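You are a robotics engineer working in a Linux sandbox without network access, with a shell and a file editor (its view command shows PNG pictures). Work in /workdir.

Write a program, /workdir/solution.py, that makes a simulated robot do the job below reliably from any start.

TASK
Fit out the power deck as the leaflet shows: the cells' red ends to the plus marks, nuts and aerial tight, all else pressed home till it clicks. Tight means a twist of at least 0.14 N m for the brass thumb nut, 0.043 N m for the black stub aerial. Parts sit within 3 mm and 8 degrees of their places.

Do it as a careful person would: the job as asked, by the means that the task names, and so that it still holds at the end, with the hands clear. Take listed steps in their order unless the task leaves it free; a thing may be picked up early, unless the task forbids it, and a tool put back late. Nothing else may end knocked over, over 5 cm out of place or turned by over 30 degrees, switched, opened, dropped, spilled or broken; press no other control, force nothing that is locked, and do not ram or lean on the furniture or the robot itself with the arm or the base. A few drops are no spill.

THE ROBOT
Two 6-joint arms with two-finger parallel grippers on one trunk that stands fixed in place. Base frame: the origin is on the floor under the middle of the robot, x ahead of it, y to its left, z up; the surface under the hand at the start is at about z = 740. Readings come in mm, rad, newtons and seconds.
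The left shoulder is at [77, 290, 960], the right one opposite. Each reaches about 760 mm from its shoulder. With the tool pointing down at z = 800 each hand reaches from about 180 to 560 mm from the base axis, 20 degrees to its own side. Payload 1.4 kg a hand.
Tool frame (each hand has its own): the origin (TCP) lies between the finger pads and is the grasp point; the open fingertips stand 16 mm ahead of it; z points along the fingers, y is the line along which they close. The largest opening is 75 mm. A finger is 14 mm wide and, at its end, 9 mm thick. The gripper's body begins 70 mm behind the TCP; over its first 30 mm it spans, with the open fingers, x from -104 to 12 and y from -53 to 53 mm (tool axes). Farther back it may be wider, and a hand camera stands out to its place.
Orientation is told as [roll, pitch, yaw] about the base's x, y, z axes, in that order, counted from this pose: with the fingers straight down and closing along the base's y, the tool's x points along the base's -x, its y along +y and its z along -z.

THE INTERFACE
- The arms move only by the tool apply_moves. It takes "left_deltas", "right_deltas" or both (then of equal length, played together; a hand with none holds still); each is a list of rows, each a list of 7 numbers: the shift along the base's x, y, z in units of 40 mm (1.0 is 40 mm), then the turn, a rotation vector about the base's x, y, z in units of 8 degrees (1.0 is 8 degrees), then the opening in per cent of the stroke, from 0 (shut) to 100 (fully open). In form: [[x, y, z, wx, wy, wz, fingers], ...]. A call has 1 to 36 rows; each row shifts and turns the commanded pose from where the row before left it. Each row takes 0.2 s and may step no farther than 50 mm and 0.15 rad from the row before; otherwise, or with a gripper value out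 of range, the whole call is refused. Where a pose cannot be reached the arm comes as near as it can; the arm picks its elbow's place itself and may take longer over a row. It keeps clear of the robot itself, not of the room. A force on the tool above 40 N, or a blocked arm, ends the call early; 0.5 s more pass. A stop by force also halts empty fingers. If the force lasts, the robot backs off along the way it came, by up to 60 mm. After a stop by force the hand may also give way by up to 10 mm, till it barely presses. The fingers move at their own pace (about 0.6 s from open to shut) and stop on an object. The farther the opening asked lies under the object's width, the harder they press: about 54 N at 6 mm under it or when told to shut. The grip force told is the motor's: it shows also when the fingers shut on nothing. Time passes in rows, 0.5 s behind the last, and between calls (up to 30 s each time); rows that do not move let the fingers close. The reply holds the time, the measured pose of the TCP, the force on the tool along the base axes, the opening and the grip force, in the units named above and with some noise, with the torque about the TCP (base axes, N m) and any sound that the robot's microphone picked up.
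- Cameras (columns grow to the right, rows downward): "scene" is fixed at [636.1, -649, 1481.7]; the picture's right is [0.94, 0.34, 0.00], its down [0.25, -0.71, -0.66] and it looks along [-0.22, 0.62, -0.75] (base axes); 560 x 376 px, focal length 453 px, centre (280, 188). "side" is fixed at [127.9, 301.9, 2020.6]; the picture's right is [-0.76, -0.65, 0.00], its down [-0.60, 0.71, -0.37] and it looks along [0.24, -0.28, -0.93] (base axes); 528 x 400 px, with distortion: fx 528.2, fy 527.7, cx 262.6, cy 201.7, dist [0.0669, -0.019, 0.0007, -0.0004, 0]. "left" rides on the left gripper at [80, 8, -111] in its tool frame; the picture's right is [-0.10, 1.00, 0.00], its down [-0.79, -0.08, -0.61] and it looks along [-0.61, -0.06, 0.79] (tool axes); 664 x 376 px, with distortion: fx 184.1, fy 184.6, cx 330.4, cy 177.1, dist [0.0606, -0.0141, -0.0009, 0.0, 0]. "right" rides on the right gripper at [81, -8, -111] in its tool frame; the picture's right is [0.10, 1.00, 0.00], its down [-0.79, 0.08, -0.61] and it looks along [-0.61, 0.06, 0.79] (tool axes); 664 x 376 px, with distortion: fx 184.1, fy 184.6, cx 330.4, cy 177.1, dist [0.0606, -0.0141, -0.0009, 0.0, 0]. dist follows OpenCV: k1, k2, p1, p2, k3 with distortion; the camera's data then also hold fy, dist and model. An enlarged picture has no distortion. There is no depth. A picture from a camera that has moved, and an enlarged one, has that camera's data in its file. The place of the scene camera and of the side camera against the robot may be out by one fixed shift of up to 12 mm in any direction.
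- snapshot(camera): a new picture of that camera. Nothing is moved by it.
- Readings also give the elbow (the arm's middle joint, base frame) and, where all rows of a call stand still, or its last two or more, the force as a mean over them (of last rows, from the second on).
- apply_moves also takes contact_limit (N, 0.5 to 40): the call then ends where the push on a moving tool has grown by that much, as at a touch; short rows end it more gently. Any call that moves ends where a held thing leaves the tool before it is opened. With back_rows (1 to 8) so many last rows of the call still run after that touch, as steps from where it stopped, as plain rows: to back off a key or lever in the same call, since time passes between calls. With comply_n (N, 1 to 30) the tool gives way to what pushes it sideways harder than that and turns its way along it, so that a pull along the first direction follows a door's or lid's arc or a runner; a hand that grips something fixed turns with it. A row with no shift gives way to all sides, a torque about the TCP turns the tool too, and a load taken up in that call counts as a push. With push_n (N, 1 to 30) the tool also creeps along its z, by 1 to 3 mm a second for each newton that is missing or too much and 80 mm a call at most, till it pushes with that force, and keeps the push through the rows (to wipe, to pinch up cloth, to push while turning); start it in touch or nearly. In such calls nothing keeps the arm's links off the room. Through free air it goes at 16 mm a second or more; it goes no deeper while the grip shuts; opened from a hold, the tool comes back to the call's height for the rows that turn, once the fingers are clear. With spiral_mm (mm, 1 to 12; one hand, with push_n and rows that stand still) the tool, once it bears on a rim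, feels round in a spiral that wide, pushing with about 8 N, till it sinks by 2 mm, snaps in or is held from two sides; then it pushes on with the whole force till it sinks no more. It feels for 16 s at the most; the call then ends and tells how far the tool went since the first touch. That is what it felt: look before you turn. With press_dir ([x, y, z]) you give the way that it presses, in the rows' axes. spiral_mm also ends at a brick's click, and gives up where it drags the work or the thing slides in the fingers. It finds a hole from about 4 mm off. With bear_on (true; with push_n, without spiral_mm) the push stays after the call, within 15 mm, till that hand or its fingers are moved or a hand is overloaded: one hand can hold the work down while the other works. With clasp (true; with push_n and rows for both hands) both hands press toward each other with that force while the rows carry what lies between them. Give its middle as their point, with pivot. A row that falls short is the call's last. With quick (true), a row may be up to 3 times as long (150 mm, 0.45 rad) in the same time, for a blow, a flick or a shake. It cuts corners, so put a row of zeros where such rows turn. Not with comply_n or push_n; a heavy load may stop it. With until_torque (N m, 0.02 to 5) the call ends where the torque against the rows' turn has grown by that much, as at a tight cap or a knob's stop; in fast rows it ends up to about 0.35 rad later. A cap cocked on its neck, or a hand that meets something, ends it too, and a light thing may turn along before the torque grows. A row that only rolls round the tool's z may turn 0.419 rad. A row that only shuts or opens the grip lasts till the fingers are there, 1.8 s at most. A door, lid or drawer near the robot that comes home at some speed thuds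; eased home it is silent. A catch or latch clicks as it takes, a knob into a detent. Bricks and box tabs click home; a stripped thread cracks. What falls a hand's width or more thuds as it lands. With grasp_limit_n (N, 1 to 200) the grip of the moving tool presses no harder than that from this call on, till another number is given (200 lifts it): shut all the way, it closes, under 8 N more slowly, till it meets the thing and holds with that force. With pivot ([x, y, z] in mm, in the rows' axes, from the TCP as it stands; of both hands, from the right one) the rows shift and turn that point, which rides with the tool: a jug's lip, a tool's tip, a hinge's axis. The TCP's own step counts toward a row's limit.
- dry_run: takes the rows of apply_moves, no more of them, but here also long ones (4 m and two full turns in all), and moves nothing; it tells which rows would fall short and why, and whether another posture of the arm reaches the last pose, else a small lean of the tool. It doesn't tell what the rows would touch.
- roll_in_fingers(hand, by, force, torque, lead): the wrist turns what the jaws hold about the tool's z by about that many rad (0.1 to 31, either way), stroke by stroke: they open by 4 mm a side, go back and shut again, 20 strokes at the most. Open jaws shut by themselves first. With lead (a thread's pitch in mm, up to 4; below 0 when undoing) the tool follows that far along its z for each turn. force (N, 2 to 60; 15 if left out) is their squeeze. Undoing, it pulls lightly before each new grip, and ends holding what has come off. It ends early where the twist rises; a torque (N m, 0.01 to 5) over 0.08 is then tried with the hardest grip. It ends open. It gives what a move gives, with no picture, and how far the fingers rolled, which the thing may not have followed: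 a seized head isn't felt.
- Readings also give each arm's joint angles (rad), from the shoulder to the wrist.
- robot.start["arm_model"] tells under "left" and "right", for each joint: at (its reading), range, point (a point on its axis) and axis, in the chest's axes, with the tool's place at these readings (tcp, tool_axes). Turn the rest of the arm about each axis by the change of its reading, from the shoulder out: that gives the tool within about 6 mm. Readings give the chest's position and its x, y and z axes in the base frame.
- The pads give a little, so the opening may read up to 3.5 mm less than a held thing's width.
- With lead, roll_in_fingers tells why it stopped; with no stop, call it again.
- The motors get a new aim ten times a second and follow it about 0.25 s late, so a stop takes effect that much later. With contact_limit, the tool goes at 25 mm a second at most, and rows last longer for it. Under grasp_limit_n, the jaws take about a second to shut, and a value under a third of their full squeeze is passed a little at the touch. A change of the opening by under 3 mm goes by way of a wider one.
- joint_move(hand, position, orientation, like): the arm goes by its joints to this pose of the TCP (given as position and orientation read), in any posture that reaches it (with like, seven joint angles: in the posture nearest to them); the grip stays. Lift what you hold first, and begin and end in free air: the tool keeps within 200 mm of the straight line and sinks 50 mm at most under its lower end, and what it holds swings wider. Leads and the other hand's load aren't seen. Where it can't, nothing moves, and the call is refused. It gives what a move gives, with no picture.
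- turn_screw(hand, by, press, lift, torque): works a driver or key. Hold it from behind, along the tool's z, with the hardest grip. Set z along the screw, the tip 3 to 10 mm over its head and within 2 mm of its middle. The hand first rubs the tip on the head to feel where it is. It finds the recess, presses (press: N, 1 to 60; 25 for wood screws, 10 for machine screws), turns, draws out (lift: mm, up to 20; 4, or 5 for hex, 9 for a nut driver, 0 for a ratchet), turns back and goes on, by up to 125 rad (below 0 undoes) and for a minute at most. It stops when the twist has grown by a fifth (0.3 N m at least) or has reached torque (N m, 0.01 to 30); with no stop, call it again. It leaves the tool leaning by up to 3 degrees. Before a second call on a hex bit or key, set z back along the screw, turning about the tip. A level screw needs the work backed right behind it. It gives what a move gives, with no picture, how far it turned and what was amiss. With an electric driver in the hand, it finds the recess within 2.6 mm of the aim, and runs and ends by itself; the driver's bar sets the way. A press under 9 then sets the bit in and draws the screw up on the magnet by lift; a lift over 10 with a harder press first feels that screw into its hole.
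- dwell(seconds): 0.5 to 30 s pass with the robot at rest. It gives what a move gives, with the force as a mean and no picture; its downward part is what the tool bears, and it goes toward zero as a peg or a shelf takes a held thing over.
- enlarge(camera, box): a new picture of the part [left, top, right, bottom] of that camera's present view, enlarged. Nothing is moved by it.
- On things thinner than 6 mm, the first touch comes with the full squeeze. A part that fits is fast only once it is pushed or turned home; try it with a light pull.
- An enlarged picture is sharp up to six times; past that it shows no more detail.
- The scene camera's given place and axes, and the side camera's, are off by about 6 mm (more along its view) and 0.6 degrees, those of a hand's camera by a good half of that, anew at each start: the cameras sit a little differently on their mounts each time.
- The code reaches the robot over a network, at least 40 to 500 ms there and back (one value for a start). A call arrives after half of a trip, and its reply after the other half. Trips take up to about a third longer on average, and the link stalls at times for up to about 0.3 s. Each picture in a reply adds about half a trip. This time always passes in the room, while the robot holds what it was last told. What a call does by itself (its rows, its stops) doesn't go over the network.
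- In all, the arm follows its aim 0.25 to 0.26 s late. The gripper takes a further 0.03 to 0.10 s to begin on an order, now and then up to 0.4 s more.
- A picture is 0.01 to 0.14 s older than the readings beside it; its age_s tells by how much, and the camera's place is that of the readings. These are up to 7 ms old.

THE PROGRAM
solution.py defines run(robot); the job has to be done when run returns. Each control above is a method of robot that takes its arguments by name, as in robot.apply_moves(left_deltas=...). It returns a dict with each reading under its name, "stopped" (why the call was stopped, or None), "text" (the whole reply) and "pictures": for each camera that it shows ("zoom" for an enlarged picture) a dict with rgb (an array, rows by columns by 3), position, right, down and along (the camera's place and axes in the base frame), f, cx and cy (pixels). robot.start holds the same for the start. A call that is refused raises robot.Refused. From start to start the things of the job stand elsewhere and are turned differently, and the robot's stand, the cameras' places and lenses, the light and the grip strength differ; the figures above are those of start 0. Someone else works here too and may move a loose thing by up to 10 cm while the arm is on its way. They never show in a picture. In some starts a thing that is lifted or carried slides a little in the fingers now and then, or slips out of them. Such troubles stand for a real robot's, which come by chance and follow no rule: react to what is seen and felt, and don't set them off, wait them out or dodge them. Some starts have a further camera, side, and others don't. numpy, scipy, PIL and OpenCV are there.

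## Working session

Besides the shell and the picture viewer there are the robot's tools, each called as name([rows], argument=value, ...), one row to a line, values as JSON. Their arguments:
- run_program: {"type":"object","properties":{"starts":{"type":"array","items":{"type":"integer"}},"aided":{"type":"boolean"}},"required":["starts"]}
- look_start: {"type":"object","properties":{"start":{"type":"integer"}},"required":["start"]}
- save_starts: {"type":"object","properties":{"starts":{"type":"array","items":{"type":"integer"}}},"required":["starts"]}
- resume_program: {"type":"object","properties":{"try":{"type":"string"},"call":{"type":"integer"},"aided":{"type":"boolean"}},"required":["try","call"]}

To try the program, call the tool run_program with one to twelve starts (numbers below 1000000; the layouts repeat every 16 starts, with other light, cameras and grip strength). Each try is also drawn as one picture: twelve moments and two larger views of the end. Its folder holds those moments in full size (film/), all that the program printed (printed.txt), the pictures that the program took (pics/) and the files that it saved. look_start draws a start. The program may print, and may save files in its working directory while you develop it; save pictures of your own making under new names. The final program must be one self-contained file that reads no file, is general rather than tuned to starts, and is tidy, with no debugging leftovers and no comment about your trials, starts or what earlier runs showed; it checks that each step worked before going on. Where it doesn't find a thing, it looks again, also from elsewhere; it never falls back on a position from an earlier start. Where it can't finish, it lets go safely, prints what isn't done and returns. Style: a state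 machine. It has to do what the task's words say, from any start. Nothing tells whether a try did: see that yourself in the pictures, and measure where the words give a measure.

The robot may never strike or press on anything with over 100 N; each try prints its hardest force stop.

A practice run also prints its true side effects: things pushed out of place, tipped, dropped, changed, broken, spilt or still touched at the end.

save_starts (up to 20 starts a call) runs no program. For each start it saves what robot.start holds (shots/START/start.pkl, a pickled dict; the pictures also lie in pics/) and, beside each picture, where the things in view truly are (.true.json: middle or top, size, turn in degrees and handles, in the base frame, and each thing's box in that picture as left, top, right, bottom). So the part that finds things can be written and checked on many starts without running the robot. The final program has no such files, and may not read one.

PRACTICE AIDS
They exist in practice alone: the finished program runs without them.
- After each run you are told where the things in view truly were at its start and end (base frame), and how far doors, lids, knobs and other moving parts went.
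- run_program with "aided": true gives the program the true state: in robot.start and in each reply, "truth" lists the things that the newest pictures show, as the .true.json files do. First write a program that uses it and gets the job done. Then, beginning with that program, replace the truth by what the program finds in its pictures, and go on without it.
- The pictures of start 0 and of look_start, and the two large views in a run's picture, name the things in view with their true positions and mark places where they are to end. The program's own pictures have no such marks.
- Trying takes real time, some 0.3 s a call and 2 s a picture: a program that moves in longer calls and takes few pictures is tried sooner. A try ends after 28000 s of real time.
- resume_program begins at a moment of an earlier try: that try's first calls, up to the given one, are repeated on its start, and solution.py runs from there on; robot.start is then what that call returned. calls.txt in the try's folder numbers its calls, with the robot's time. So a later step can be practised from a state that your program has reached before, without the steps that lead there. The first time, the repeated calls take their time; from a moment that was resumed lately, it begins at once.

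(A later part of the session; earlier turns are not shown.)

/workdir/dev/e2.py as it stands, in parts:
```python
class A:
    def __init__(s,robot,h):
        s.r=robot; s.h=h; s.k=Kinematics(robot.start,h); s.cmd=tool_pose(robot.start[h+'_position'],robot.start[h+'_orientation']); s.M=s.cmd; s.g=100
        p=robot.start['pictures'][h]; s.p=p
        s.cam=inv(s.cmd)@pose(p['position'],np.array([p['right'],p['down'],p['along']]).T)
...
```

run_program(starts=[0,1,3,9], aided=true)

```text
start 0: the program ran to its end; ended at 491 s after 336 calls; force stops 0; side effects: none; picture: runs/006_start0/film.png
truly, at the start (base frame, mm): green main board middle [574.0, 109.0, 755.0], turned -115.0 degrees; brass thumb nut middle [280.0, 40.0, 749.0], turned 147.0 degrees; brass thumb nut middle [630.0, -28.0, 749.0], turned -55.0 degrees; teal round cell middle [340.0, 194.0, 749.0], turned -130.0 degrees; teal round cell middle [302.0, 99.0, 749.0], turned 29.0 degrees; orange cell clamp middle [425.0, -345.0, 745.0], turned -14.0 degrees; finned motor driver middle [478.0, -135.0, 750.0], turned 5.0 degrees; finned motor driver middle [474.0, -82.0, 750.0], turned 122.0 degrees; green charger module middle [400.0, -246.0, 748.0], turned -98.0 degrees; red fuse middle [289.0, -14.0, 743.0], turned 155.0 degrees; blue fuse middle [360.0, -195.0, 745.0], turned 90.0 degrees; black relay middle [551.0, -357.0, 752.0], turned -170.0 degrees; grey radio receiver middle [454.0, 120.0, 750.0], turned 119.0 degrees; black stub aerial middle [625.0, -290.0, 771.0], turned 174.0 degrees; yellow arming link middle [283.0, -142.0, 756.0], turned -74.0 degrees; cream power deck middle [380.0, -60.0, 761.0], turned -90.0 degrees
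truly, at the end (base frame, mm): green main board middle [574.0, 109.0, 755.0], turned -115.0 degrees; brass thumb nut middle [280.0, 40.0, 749.0], turned 147.0 degrees; brass thumb nut middle [630.0, -28.0, 749.0], turned -55.0 degrees; teal round cell middle [340.0, 194.0, 749.0], turned -130.0 degrees; teal round cell middle [302.0, 99.0, 749.0], turned 29.0 degrees; orange cell clamp middle [425.0, -345.0, 745.0], turned -14.0 degrees; finned motor driver middle [478.0, -135.0, 750.0], turned 5.0 degrees; finned motor driver middle [474.0, -82.0, 750.0], turned 122.0 degrees; green charger module middle [400.0, -246.0, 748.0], turned -98.0 degrees; red fuse middle [289.0, -14.0, 743.0], turned 155.0 degrees; blue fuse middle [360.0, -195.0, 745.0], turned 90.0 degrees; black relay middle [551.0, -357.0, 752.0], turned -170.0 degrees; grey radio receiver middle [454.0, 120.0, 750.0], turned 119.0 degrees; black stub aerial middle [625.0, -290.0, 771.0], turned 174.0 degrees; yellow arming link middle [283.0, -142.0, 756.0], turned -74.0 degrees; black mudguard middle [325.0, -455.0, 750.0], turned -88.0 degrees

start 1: the program crashed; ended at 390 s after 306 calls; force stops 0; side effects: none; picture: runs/006_start1/film.png
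truly, at the start (base frame, mm): green main board middle [544.0, 176.0, 755.0], turned -102.0 degrees; brass thumb nut middle [454.0, 242.0, 749.0], turned 72.0 degrees; brass thumb nut middle [465.0, 160.0, 749.0], turned -178.0 degrees; teal round cell middle [500.0, -106.0, 749.0], turned -164.0 degrees; teal round cell middle [569.0, 36.0, 757.0], turned -97.0 degrees; orange cell clamp middle [467.0, -219.0, 745.0], turned -65.0 degrees; finned motor driver middle [353.0, -177.0, 750.0], turned 135.0 degrees; finned motor driver middle [306.0, -110.0, 750.0], turned 84.0 degrees; green charger module middle [519.0, -278.0, 748.0], turned -169.0 degrees; red fuse middle [276.0, -68.0, 743.0], turned 78.0 degrees; blue fuse middle [555.0, -230.0, 743.0], turned 15.0 degrees; black relay middle [286.0, 23.0, 752.0], turned 64.0 degrees; grey radio receiver middle [284.0, 132.0, 750.0], turned 62.0 degrees; black stub aerial middle [596.0, -137.0, 771.0], turned 145.0 degrees; yellow arming link middle [586.0, -91.0, 756.0], turned 125.0 degrees; pickup rear right wheel middle [352.0, -494.0, 766.0], turned to 0.0 degrees (shut 0.0, open 360.0)
truly, at the end (base frame, mm): green main board middle [544.0, 176.0, 755.0], turned -102.0 degrees; brass thumb nut middle [454.0, 242.0, 749.0], turned 72.0 degrees; brass thumb nut middle [465.0, 160.0, 749.0], turned -178.0 degrees; teal round cell middle [500.0, -106.0, 749.0], turned -164.0 degrees; teal round cell middle [569.0, 36.0, 757.0], turned -97.0 degrees; orange cell clamp middle [467.0, -219.0, 745.0], turned -65.0 degrees; finned motor driver middle [353.0, -177.0, 750.0], turned 135.0 degrees; finned motor driver middle [306.0, -110.0, 750.0], turned 84.0 degrees; green charger module middle [519.0, -278.0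, 748.0], turned -169.0 degrees; red fuse middle [276.0, -68.0, 743.0], turned 78.0 degrees; blue fuse middle [555.0, -230.0, 743.0], turned 15.0 degrees; black relay middle [286.0, 23.0, 752.0], turned 64.0 degrees; grey radio receiver middle [269.0, 221.0, 750.0], turned 32.0 degrees; black stub aerial middle [596.0, -138.0, 771.0], turned 145.0 degrees; yellow arming link middle [586.0, -91.0, 756.0], turned 125.0 degrees; grey cell stand middle [548.0, 10.0, 746.0], turned -97.0 degrees
truly, parts that move: pickup rear right wheel turns from 0 (shut) to 360 (open) degrees: 0 at the start, 0 to 0 on the way, 0 at the end
Traceback (most recent call last):
  File "solution.py", line 272, in run
    T=pose([380,sg*130,850],rot_z(-sg*yaw*DEG)@TOOL_DOWN); a.travel(T,g=30)
                                                           ~~~~~~~~^^^^^^^^
  File "solution.py", line 216, in travel
    n=max(1,int(np.ceil(max(norm(d[:3])/35,norm(d[3:])/0.12,np.abs(q1-q0).max()/0.14))))
                                                                   ~~^~~
TypeError: unsupported operand type(s) for -: 'float' and 'NoneType'

start 3: the program ran to its end; ended at 525 s after 330 calls; force stops 0; side effects: none; picture: runs/006_start3/film.png
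truly, at the start (base frame, mm): green main board middle [505.0, 181.0, 755.0], turned -86.0 degrees; brass thumb nut middle [218.0, 82.0, 749.0], turned 26.0 degrees; brass thumb nut middle [567.0, 0.0, 749.0], turned -50.0 degrees; teal round cell middle [251.0, 202.0, 749.0], turned 69.0 degrees; teal round cell middle [343.0, 189.0, 749.0], turned 100.0 degrees; orange cell clamp middle [568.0, -310.0, 745.0], turned -58.0 degrees; finned motor driver middle [531.0, -181.0, 750.0], turned -93.0 degrees; finned motor driver middle [463.0, -328.0, 750.0], turned 107.0 degrees; green charger module middle [343.0, -208.0, 748.0], turned -140.0 degrees; red fuse middle [275.0, -260.0, 743.0], turned -60.0 degrees; blue fuse middle [443.0, -172.0, 743.0], turned -101.0 degrees; black relay middle [428.0, 84.0, 752.0], turned 143.0 degrees; grey radio receiver middle [408.0, 177.0, 750.0], turned -106.0 degrees; black stub aerial middle [595.0, -117.0, 771.0], turned -169.0 degrees; yellow arming link middle [423.0, -10.0, 756.0], turned -72.0 degrees; cream power deck middle [330.0, -10.0, 761.0], turned -90.0 degrees
truly, at the end (base frame, mm): green main board middle [505.0, 181.0, 755.0], turned -86.0 degrees; brass thumb nut middle [218.0, 82.0, 749.0], turned 26.0 degrees; brass thumb nut middle [567.0, 0.0, 749.0], turned -50.0 degrees; teal round cell middle [251.0, 202.0, 749.0], turned 69.0 degrees; teal round cell middle [343.0, 189.0, 749.0], turned 100.0 degrees; orange cell clamp middle [568.0, -310.0, 745.0], turned -58.0 degrees; finned motor driver middle [531.0, -181.0, 750.0], turned -93.0 degrees; finned motor driver middle [463.0, -328.0, 750.0], turned 107.0 degrees; green charger module middle [343.0, -208.0, 748.0], turned -140.0 degrees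; red fuse middle [275.0, -260.0, 743.0], turned -60.0 degrees; blue fuse middle [443.0, -172.0, 743.0], turned -101.0 degrees; black relay middle [428.0, 84.0, 752.0], turned 143.0 degrees; grey radio receiver middle [408.0, 177.0, 750.0], turned -106.0 degrees; black stub aerial middle [595.0, -117.0, 771.0], turned -169.0 degrees; yellow arming link middle [423.0, -10.0, 756.0], turned -72.0 degrees; black mudguard middle [275.0, -405.0, 750.0], turned -88.0 degrees

start 9: the program ran to its end; ended at 437 s after 321 calls; force stops 0; side effects: none; picture: runs/006_start9/film.png
truly, at the start (base frame, mm): green main board middle [597.0, 48.0, 755.0], turned -100.0 degrees; brass thumb nut middle [474.0, -140.0, 749.0], turned 84.0 degrees; brass thumb nut middle [289.0, -116.0, 749.0], turned 176.0 degrees; teal round cell middle [613.0, -240.0, 749.0], turned 163.0 degrees; teal round cell middle [497.0, -263.0, 749.0], turned -166.0 degrees; orange cell clamp middle [618.0, -379.0, 745.0], turned 175.0 degrees; finned motor driver middle [351.0, -331.0, 750.0], turned -83.0 degrees; finned motor driver middle [286.0, -220.0, 750.0], turned -59.0 degrees; green charger module middle [635.0, -169.0, 748.0], turned 24.0 degrees; red fuse middle [525.0, -426.0, 743.0], turned 139.0 degrees; blue fuse middle [369.0, 105.0, 743.0], turned 83.0 degrees; black relay middle [468.0, -191.0, 752.0], turned -33.0 degrees; grey radio receiver middle [457.0, 124.0, 750.0], turned -69.0 degrees; black stub aerial middle [531.0, -318.0, 771.0], turned 156.0 degrees; yellow arming link middle [275.0, -293.0, 756.0], turned 107.0 degrees; cream power deck middle [380.0, -110.0, 761.0], turned -90.0 degrees
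truly, at the end (base frame, mm): green main board middle [597.0, 48.0, 755.0], turned -100.0 degrees; brass thumb nut middle [474.0, -140.0, 749.0], turned 84.0 degrees; brass thumb nut middle [303.0, -59.0, 749.0], turned 170.0 degrees; teal round cell middle [613.0, -240.0, 749.0], turned 163.0 degrees; teal round cell middle [497.0, -263.0, 749.0], turned -166.0 degrees; orange cell clamp middle [618.0, -379.0, 745.0], turned 175.0 degrees; finned motor driver middle [351.0, -331.0, 750.0], turned -83.0 degrees; finned motor driver middle [286.0, -220.0, 750.0], turned -59.0 degrees; green charger module middle [635.0, -169.0, 748.0], turned 24.0 degrees; red fuse middle [525.0, -426.0, 743.0], turned 139.0 degrees; blue fuse middle [369.0, 105.0, 743.0], turned 83.0 degrees; black relay middle [468.0, -191.0, 752.0], turned -33.0 degrees; grey radio receiver middle [457.0, 124.0, 750.0], turned -69.0 degrees; black stub aerial middle [531.0, -318.0, 771.0], turned 156.0 degrees; yellow arming link middle [275.0, -293.0, 756.0], turned 107.0 degrees; black mudguard middle [325.0, -505.0, 750.0], turned -88.0 degrees
```

```bash
cd /workdir; wc -l runs/006*/dbg.txt; grep -h off runs/006*/dbg.txt | cut -c1-300 | head -20
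```

```text
  184 runs/006_start0/dbg.txt
  167 runs/006_start1/dbg.txt
  220 runs/006_start3/dbg.txt
  179 runs/006_start9/dbg.txt
  750 total
off left [233.07  96.52 835.  ] [5.43 1.48 0.3  0.   0.   0.12] None ["left hand out of reach, approached as far as the arm can: row 8 (row 8: the arm would meet the robot's body; short by 4.0 mm and 0.087 rad)"]
off left [233.07  96.52 808.83] [ 4.93  0.98 25.37 -0.    0.    0.12] None ["left hand out of reach, approached as far as the arm can: row 1 (row 1: the arm would meet the robot's body; short by 24.0 mm and 0.0 rad)"]
off left [233.07  96.52 835.  ] [ 4.83  1.38  1.9  -0.    0.    0.12] None ["left hand out of reach, approached as far as the arm can: row 1 (row 1: the arm would meet the robot's body; short by 21.0 mm and 0.0 rad)"]
off left [557.58  29.64 834.99] [ 6.22  2.36  3.71 -0.04  0.03  0.12] None []
off left [557.58  29.64 804.22] [ 6.82  2.16  5.38 -0.04  0.03  0.12] None []
off left [533.94  22.6  802.99] [ 6.66  1.3   4.41 -0.04  0.02  0.11] None []
off left [533.19  -2.42 802.99] [ 5.11  2.72  2.31 -0.03  0.02  0.11] None []
off left [533.19  -2.42 835.  ] [ 4.81  2.62  1.3  -0.03  0.02  0.11] None []
off left [257.87 221.76 835.  ] [ 5.33  3.04  3.9  -0.    0.    0.13] None []
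off left [257.87 221.76 808.83] [ 4.93  2.94  4.07 -0.   -0.    0.13] None []
off left [257.87 221.76 835.  ] [ 5.83  3.94  2.5  -0.    0.    0.13] None []
off left [347.85 209.35 835.  ] [ 6.05  1.35  4.   -0.   -0.    0.12] None []
off left [347.85 209.35 808.83] [ 5.95  2.45  3.47 -0.   -0.    0.12] None []
off left [324.63 199.01 808.83] [ 6.07  1.99  4.07 -0.   -0.    0.12] None []
off left [328.61 173.91 808.83] [6.29 2.29 2.87 0.   0.   0.12] None []
off left [328.61 173.91 835.  ] [ 5.99  2.49  2.2  -0.   -0.    0.12] None []
off left [435.97 103.34 835.  ] [ 6.63  1.56  4.8  -0.   -0.    0.13] None []
off left [435.97 103.34 811.83] [ 5.53  2.36  6.57 -0.   -0.    0.13] None []
off left [411.42  96.76 811.83] [ 5.38  1.74  3.57 -0.   -0.    0.13] None []
off left [411.43  71.34 811.83] [5.97 2.36 2.87 0.   0.   0.12] None []
```

```bash
cd /workdir; grep -v '^off' runs/006_start0/dbg.txt | awk '{printf "%s:%s_%s_%s|", $1,substr($2,1,1),$3,$4} END{print ""}' | cut -c1-3500; ls runs/006_start0/pics | sed -n '9,12p'; cat > dev/sheet.py <<'EOF'
import sys,glob
from PIL import Image, ImageDraw
# usage: sheet.py run cols cropw croph scale n1 n2 ...
run,cols,cw,ch,sc=sys.argv[1],int(sys.argv[2]),int(sys.argv[3]),int(sys.argv[4]),float(sys.argv[5])
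ns=[]
for a in sys.argv[6:]:
    if '-' in a: x,y=a.split('-'); ns+=range(int(x),int(y)+1)
    else: ns.append(int(a))
fs=[f for n in ns for f in sorted(glob.glob(f'runs/{run}/pics/{n:03d}_*.png'))]
w,h=int(cw*sc),int(ch*sc)
W=Image.new('RGB',(w*cols,h*((len(fs)+cols-1)//cols))); d=ImageDraw.Draw(W)
for k,f in enumerate(fs):
    im=Image.open(f); x,y=(im.width-cw)//2,(im.height-ch)//2
    W.paste(im.crop((x,y,x+cw,y+ch)).resize((w,h),Image.LANCZOS),((k%cols)*w,(k//cols)*h)); d.text(((k%cols)*w+2,(k//cols)*h+2),f.split('/')[-1][:-4],fill=(255,255,0))
W.save('pics/m.png')
EOF
```

```text
4:s_green_main|5:s_brass_thumb|6:s_brass_thumb|7:s_teal_round|8:s_teal_round|9:s_orange_cell|10:s_finned_motor|11:s_finned_motor|12:s_green_charger|13:s_red_fuse|14:s_blue_fuse|15:s_black_relay|16:s_grey_radio|17:s_black_stub|18:s_yellow_arming|22:l_deck_[380.0,|23:l_deck_[380.0,|25:l_deck_[380.0,|26:l_deck_[380.0,|28:l_deck_[380.0,|29:l_deck_[380.0,|31:l_deck_[380.0,|32:l_deck_[380.0,|34:l_deck_[380.0,|35:l_deck_[380.0,|37:l_deck_[380.0,|38:l_deck_[380.0,|40:l_deck_[380.0,|41:l_deck_[380.0,|43:l_deck_[380.0,|44:l_deck_[380.0,|46:l_deck_[380.0,|47:l_deck_[380.0,|49:l_deck_[380.0,|50:l_deck_[380.0,|52:l_deck_[380.0,|53:l_deck_[380.0,|55:l_deck_[380.0,|56:l_deck_[380.0,|58:l_deck_[380.0,|59:l_deck_[380.0,|61:l_deck_[380.0,|62:l_deck_[380.0,|64:l_deck_[380.0,|65:l_deck_[380.0,|67:l_deck_[380.0,|68:l_deck_[380.0,|70:l_deck_[380.0,|71:l_deck_[380.0,|73:l_deck_[380.0,|74:l_deck_[380.0,|76:l_deck_[380.0,|77:l_deck_[380.0,|79:l_deck_[380.0,|80:l_deck_[380.0,|84:l_green_main|85:l_green_main|87:l_green_main|88:l_green_main|90:l_green_main|91:l_green_main|93:l_green_main|94:l_green_main|96:l_green_main|97:l_green_main|102:l_brass_thumb|104:l_brass_thumb|108:l_brass_thumb|110:l_brass_thumb|112:l_brass_thumb|116:l_teal_round|118:l_teal_round|120:l_teal_round|122:l_teal_round|124:l_teal_round|126:l_teal_round|130:l_red_fuse|132:l_red_fuse|134:l_red_fuse|138:l_grey_radio|140:l_grey_radio|142:l_grey_radio|145:s_grip_left|146:s_grip_left|148:s_grip_left|149:s_grip_left|151:s_grip_left|152:s_grip_left|154:l_fingers_100|155:l_fingers_100|157:l_fingers_60|158:l_fingers_60|160:l_fingers_30|161:l_fingers_30|163:l_fingers_10|164:l_fingers_10|166:l_fingers_0|167:l_fingers_0|172:r_deck_[380.0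,|173:r_deck_[380.0,|175:r_deck_[380.0,|176:r_deck_[380.0,|178:r_deck_[380.0,|179:r_deck_[380.0,|181:r_deck_[380.0,|182:r_deck_[380.0,|184:r_deck_[380.0,|185:r_deck_[380.0,|187:r_deck_[380.0,|188:r_deck_[380.0,|190:r_deck_[380.0,|191:r_deck_[380.0,|193:r_deck_[380.0,|194:r_deck_[380.0,|196:r_deck_[380.0,|197:r_deck_[380.0,|199:r_deck_[380.0,|200:r_deck_[380.0,|202:r_deck_[380.0,|203:r_deck_[380.0,|205:r_deck_[380.0,|206:r_deck_[380.0,|208:r_deck_[380.0,|209:r_deck_[380.0,|211:r_deck_[380.0,|212:r_deck_[380.0,|214:r_deck_[380.0,|215:r_deck_[380.0,|217:r_deck_[380.0,|218:r_deck_[380.0,|220:r_deck_[380.0,|221:r_deck_[380.0,|223:r_deck_[380.0,|224:r_deck_[380.0,|226:r_deck_[380.0,|227:r_deck_[380.0,|229:r_deck_[380.0,|230:r_deck_[380.0,|234:r_brass_thumb|236:r_brass_thumb|238:r_brass_thumb|242:r_orange_cell|244:r_orange_cell|246:r_orange_cell|250:r_finned_motor|252:r_finned_motor|254:r_finned_motor|258:r_finned_motor|260:r_finned_motor|262:r_finned_motor|266:r_green_charger|268:r_green_charger|270:r_green_charger|274:r_red_fuse|276:r_red_fuse|278:r_red_fuse|282:r_blue_fuse|284:r_blue_fuse|286:r_blue_fuse|290:r_black_relay|292:r_black_relay|294:r_black_relay|298:r_black_stub|300:r_black_stub|302:r_black_stub|306:r_yellow_arming|308:r_yellow_arming|310:r_yellow_arming|313:s_grip_right|314:s_grip_right|316:s_grip_right|317:s_grip_right|319:s_grip_right|320:s_grip_right|322:r_fingers_100|323:r_fingers_100|325:r_fingers_60|326:r_fingers_60|328:r_fingers_30|329:r_fingers_30|331:r_fingers_10|332:r_fingers_10|334:r_fingers_0|335:r_fingers_0|
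004_scene.json
004_scene.png
005_zoom.json
005_zoom.png
```

```bash
cd /workdir; python3 dev/sheet.py 006_start0 6 260 260 1.15 102 104 130 132 138 140 142 250 252 254 266 268 270 282 284 286 290 292 294 298 300 306 308 310
```

```text
(no output)
```

View /workdir/pics/m.png

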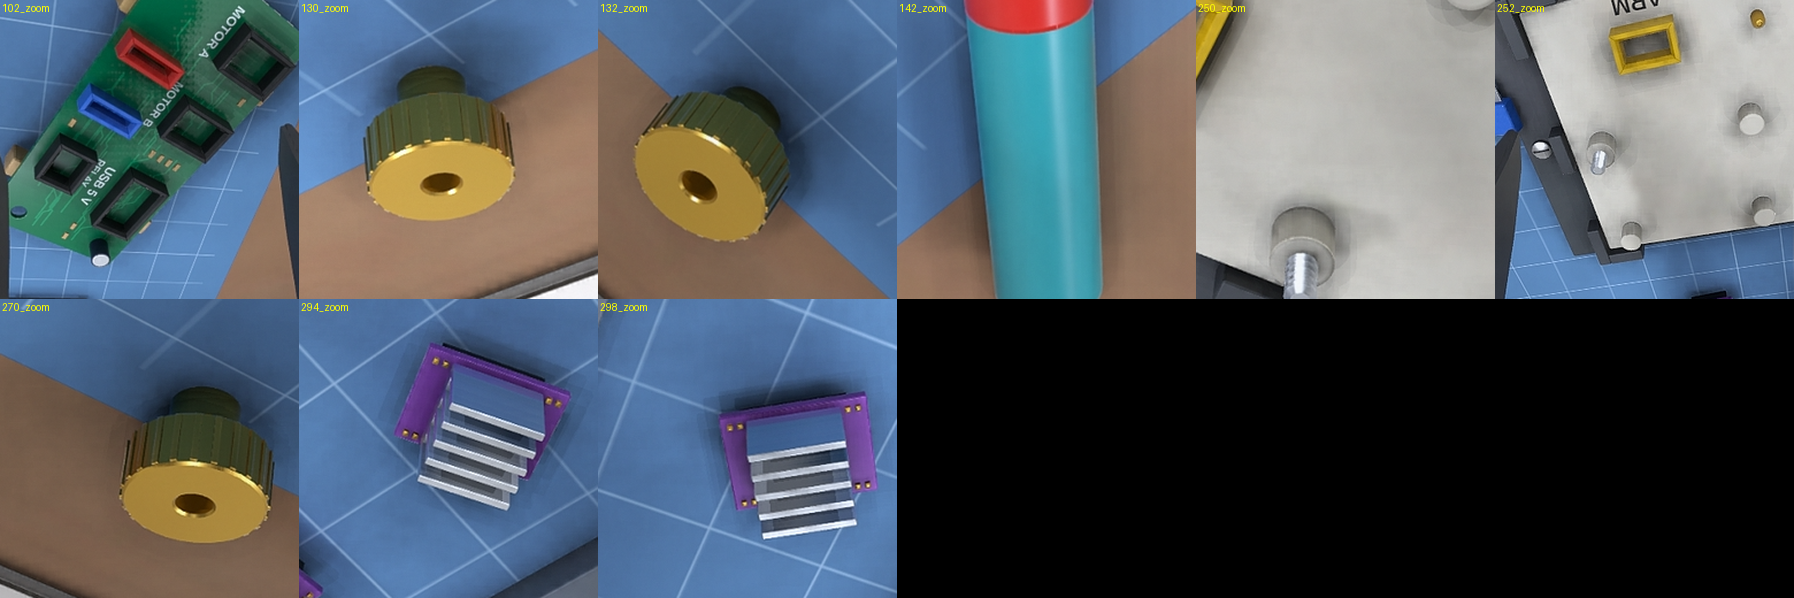

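```bash
cd /workdir; cat > dev/data.py <<'EOF'
import pickle,glob,re,json,cv2,numpy as np
def calls(run):
    out=[]
    with open(f'/workdir/runs/{run}/log.pkl','rb') as f:
        while True:
            try: out.append(pickle.load(f))
            except EOFError: break
    return out
def pictures(run):
    """dict call number -> dict(file, cam, meta, state(latest readings), truth)"""
    cs=calls(run); files=sorted((f for f in glob.glob(f'/workdir/runs/{run}/pics/*.png')),key=lambda f:(int(re.search(r'/(\d+)_[a-z]+.png',f).group(1)),f))
    start=[f for f in files if '/000_' in f]; files=[f for f in files if '/000_' not in f]
    n=sum(1 for c in cs[1:] if c[3]['pictures']); files=files[len(files)-n:] if len(files)>n else files
    out={}; state={}; i=0
    for n,name,kw,r,dt in cs:
        if 'left_position' in r: state=r
        if n>0 and r['pictures'] and i<len(files):
            (c,m),=r['pictures'].items()
            out[n]=dict(file=files[i],cam=kw.get('camera'),meta=m,state=state,truth=r.get('truth'),n=n,run=run); i+=1
    return out
def rgb(p): return cv2.imread(p['file'])[:,:,::-1].copy()
def sheet(ims,cols,out='/workdir/pics/m.png',labels=None,scale=1):
    if scale!=1: ims=[cv2.resize(i,None,fx=scale,fy=scale,interpolation=cv2.INTER_AREA if scale<1 else cv2.INTER_CUBIC) for i in ims]
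    h=max(i.shape[0] for i in ims); w=max(i.shape[1] for i in ims)
    W=np.zeros((h*((len(ims)+cols-1)//cols),w*cols,3),np.uint8)
    for k,i in enumerate(ims):
        y,x=(k//cols)*h,(k%cols)*w; W[y:y+i.shape[0],x:x+i.shape[1]]=i
        if labels: cv2.putText(W,str(labels[k]),(x+2,y+12),0,0.42,(255,255,0),1,cv2.LINE_AA)
    cv2.imwrite(out,W[:,:,::-1])
EOF
cat > dev/sheet.py <<'EOF'
import sys
sys.path.insert(0,'/workdir/dev')
from data import *
run,cols,cw,ch,sc=sys.argv[1],int(sys.argv[2]),int(sys.argv[3]),int(sys.argv[4]),float(sys.argv[5])
P=pictures(run); ns=[]
for a in sys.argv[6:]:
    if '-' in a: x,y=a.split('-'); ns+=[n for n in range(int(x),int(y)+1) if n in P]
    else: ns.append(int(a))
ims=[]
for n in ns:
    im=rgb(P[n]); y,x=max(0,(im.shape[0]-ch)//2),max(0,(im.shape[1]-cw)//2); ims.append(im[y:y+ch,x:x+cw])
sheet(ims,cols,labels=ns,scale=sc)
EOF
python3 dev/sheet.py 006_start0 6 290 290 1.05 130 132 134 138 140 142 266 268 270 282 284 286 290 292 294 298 300 302 306 308 310 116 118 242
```

```text
(no output)
```

View /workdir/pics/m.png

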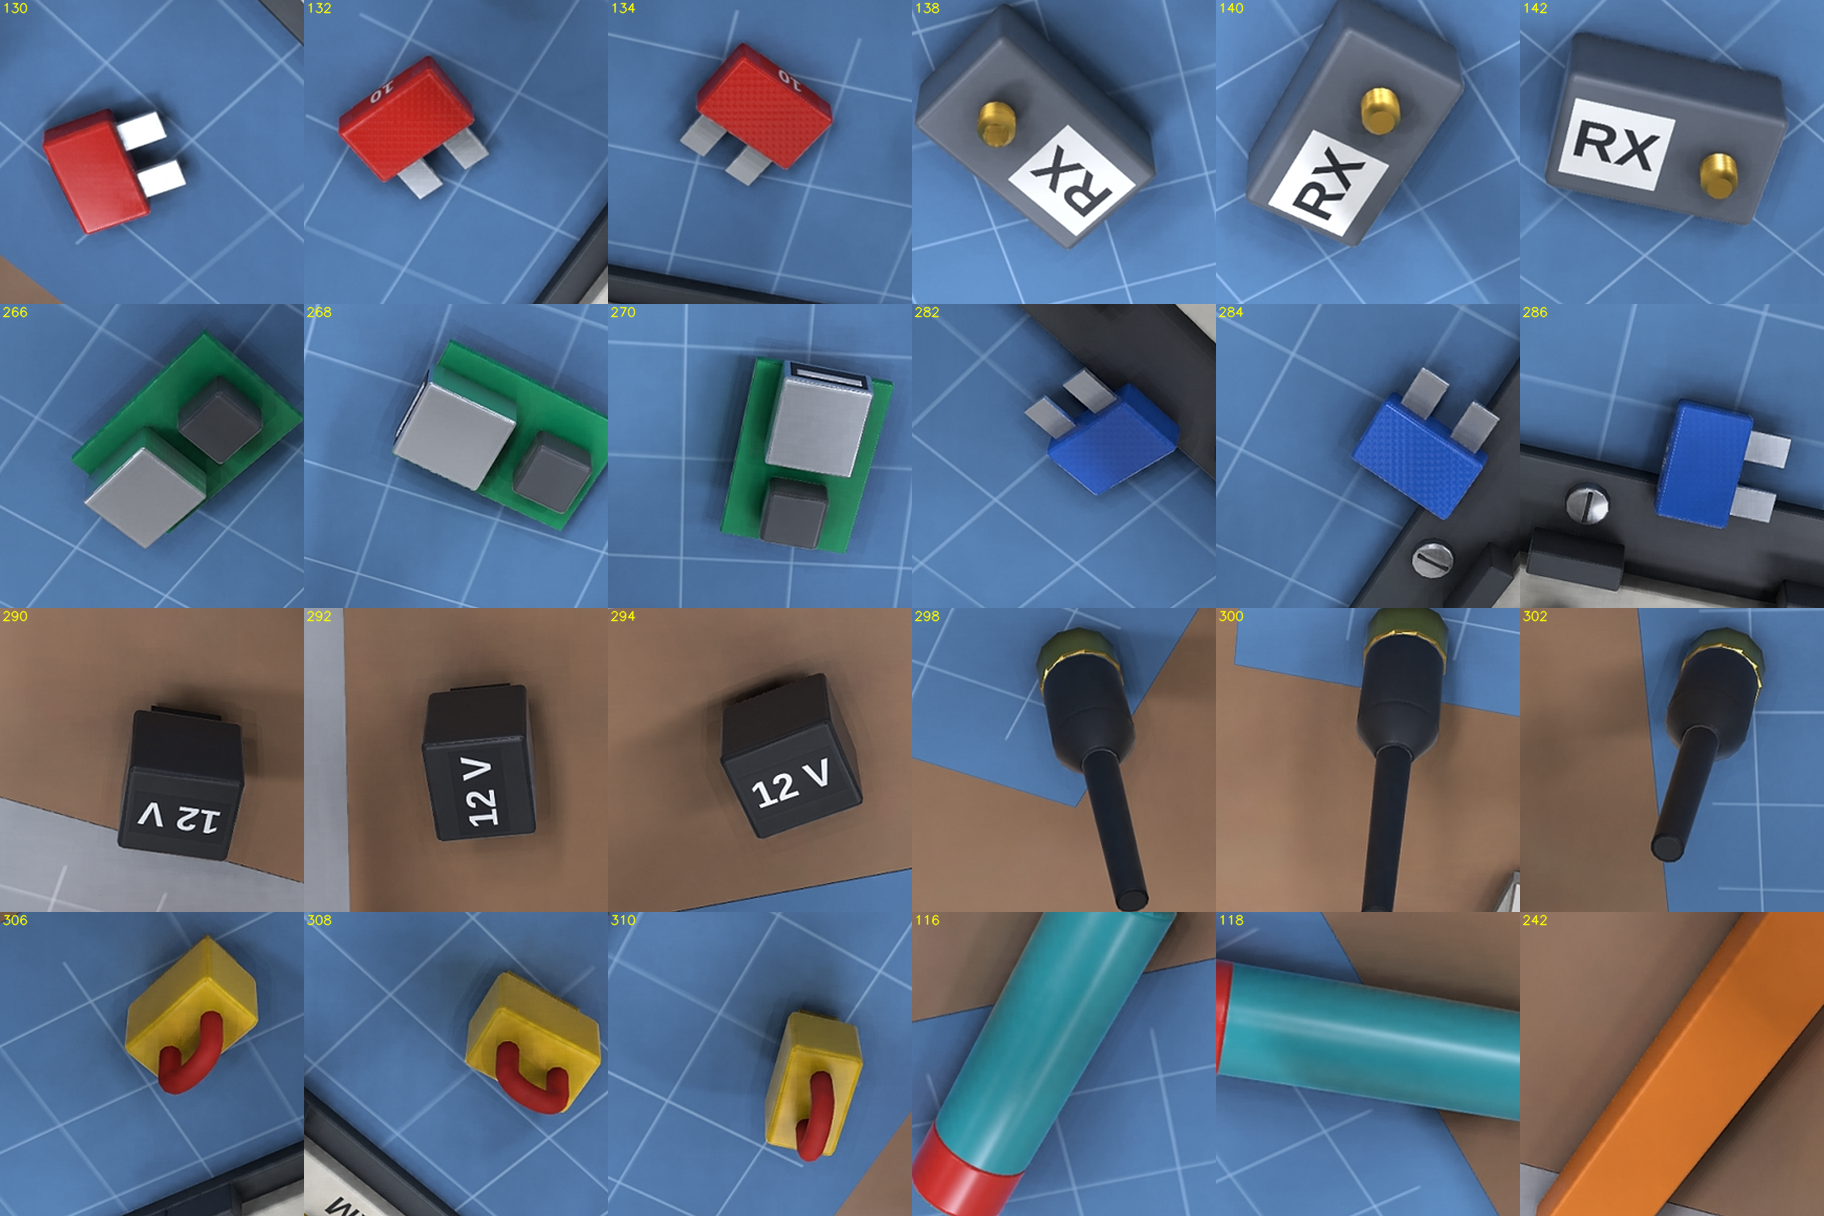

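```bash
cd /workdir; python3 dev/sheet.py 006_start0 3 664 376 1 172 173 176 178 179 182 185 194 209 223 224 84
```

```text
(no output)
```

View /workdir/pics/m.png

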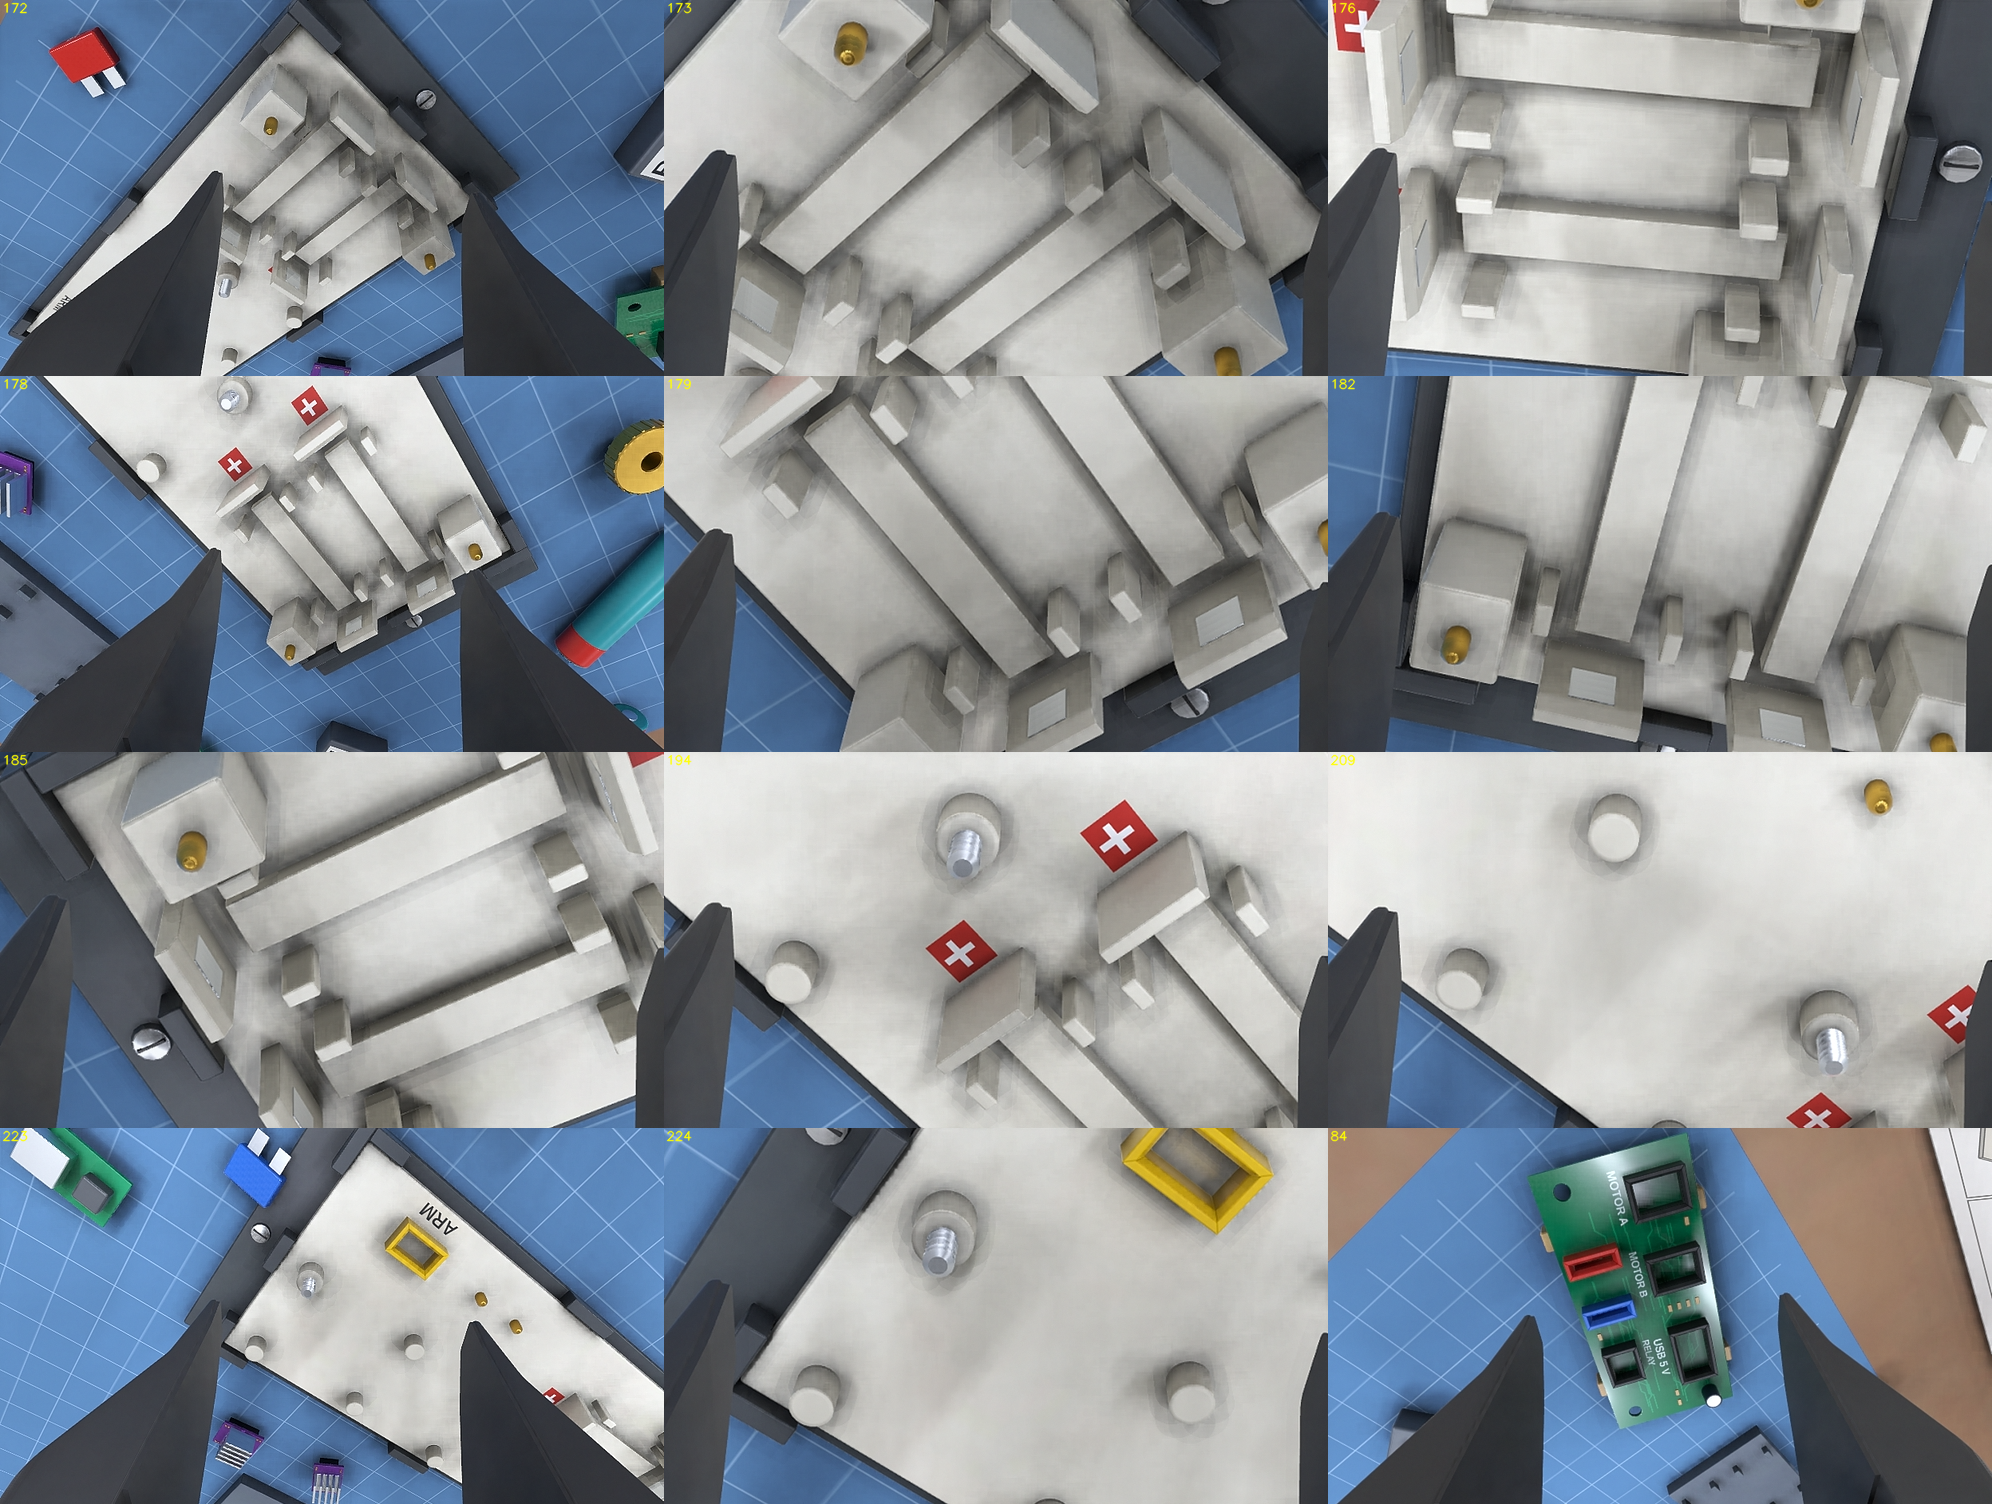

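```bash
cd /workdir; python3 dev/sheet.py 006_start0 3 664 376 0.85 145 146 148 149 316 317 322 329 335
```

```text
(no output)
```

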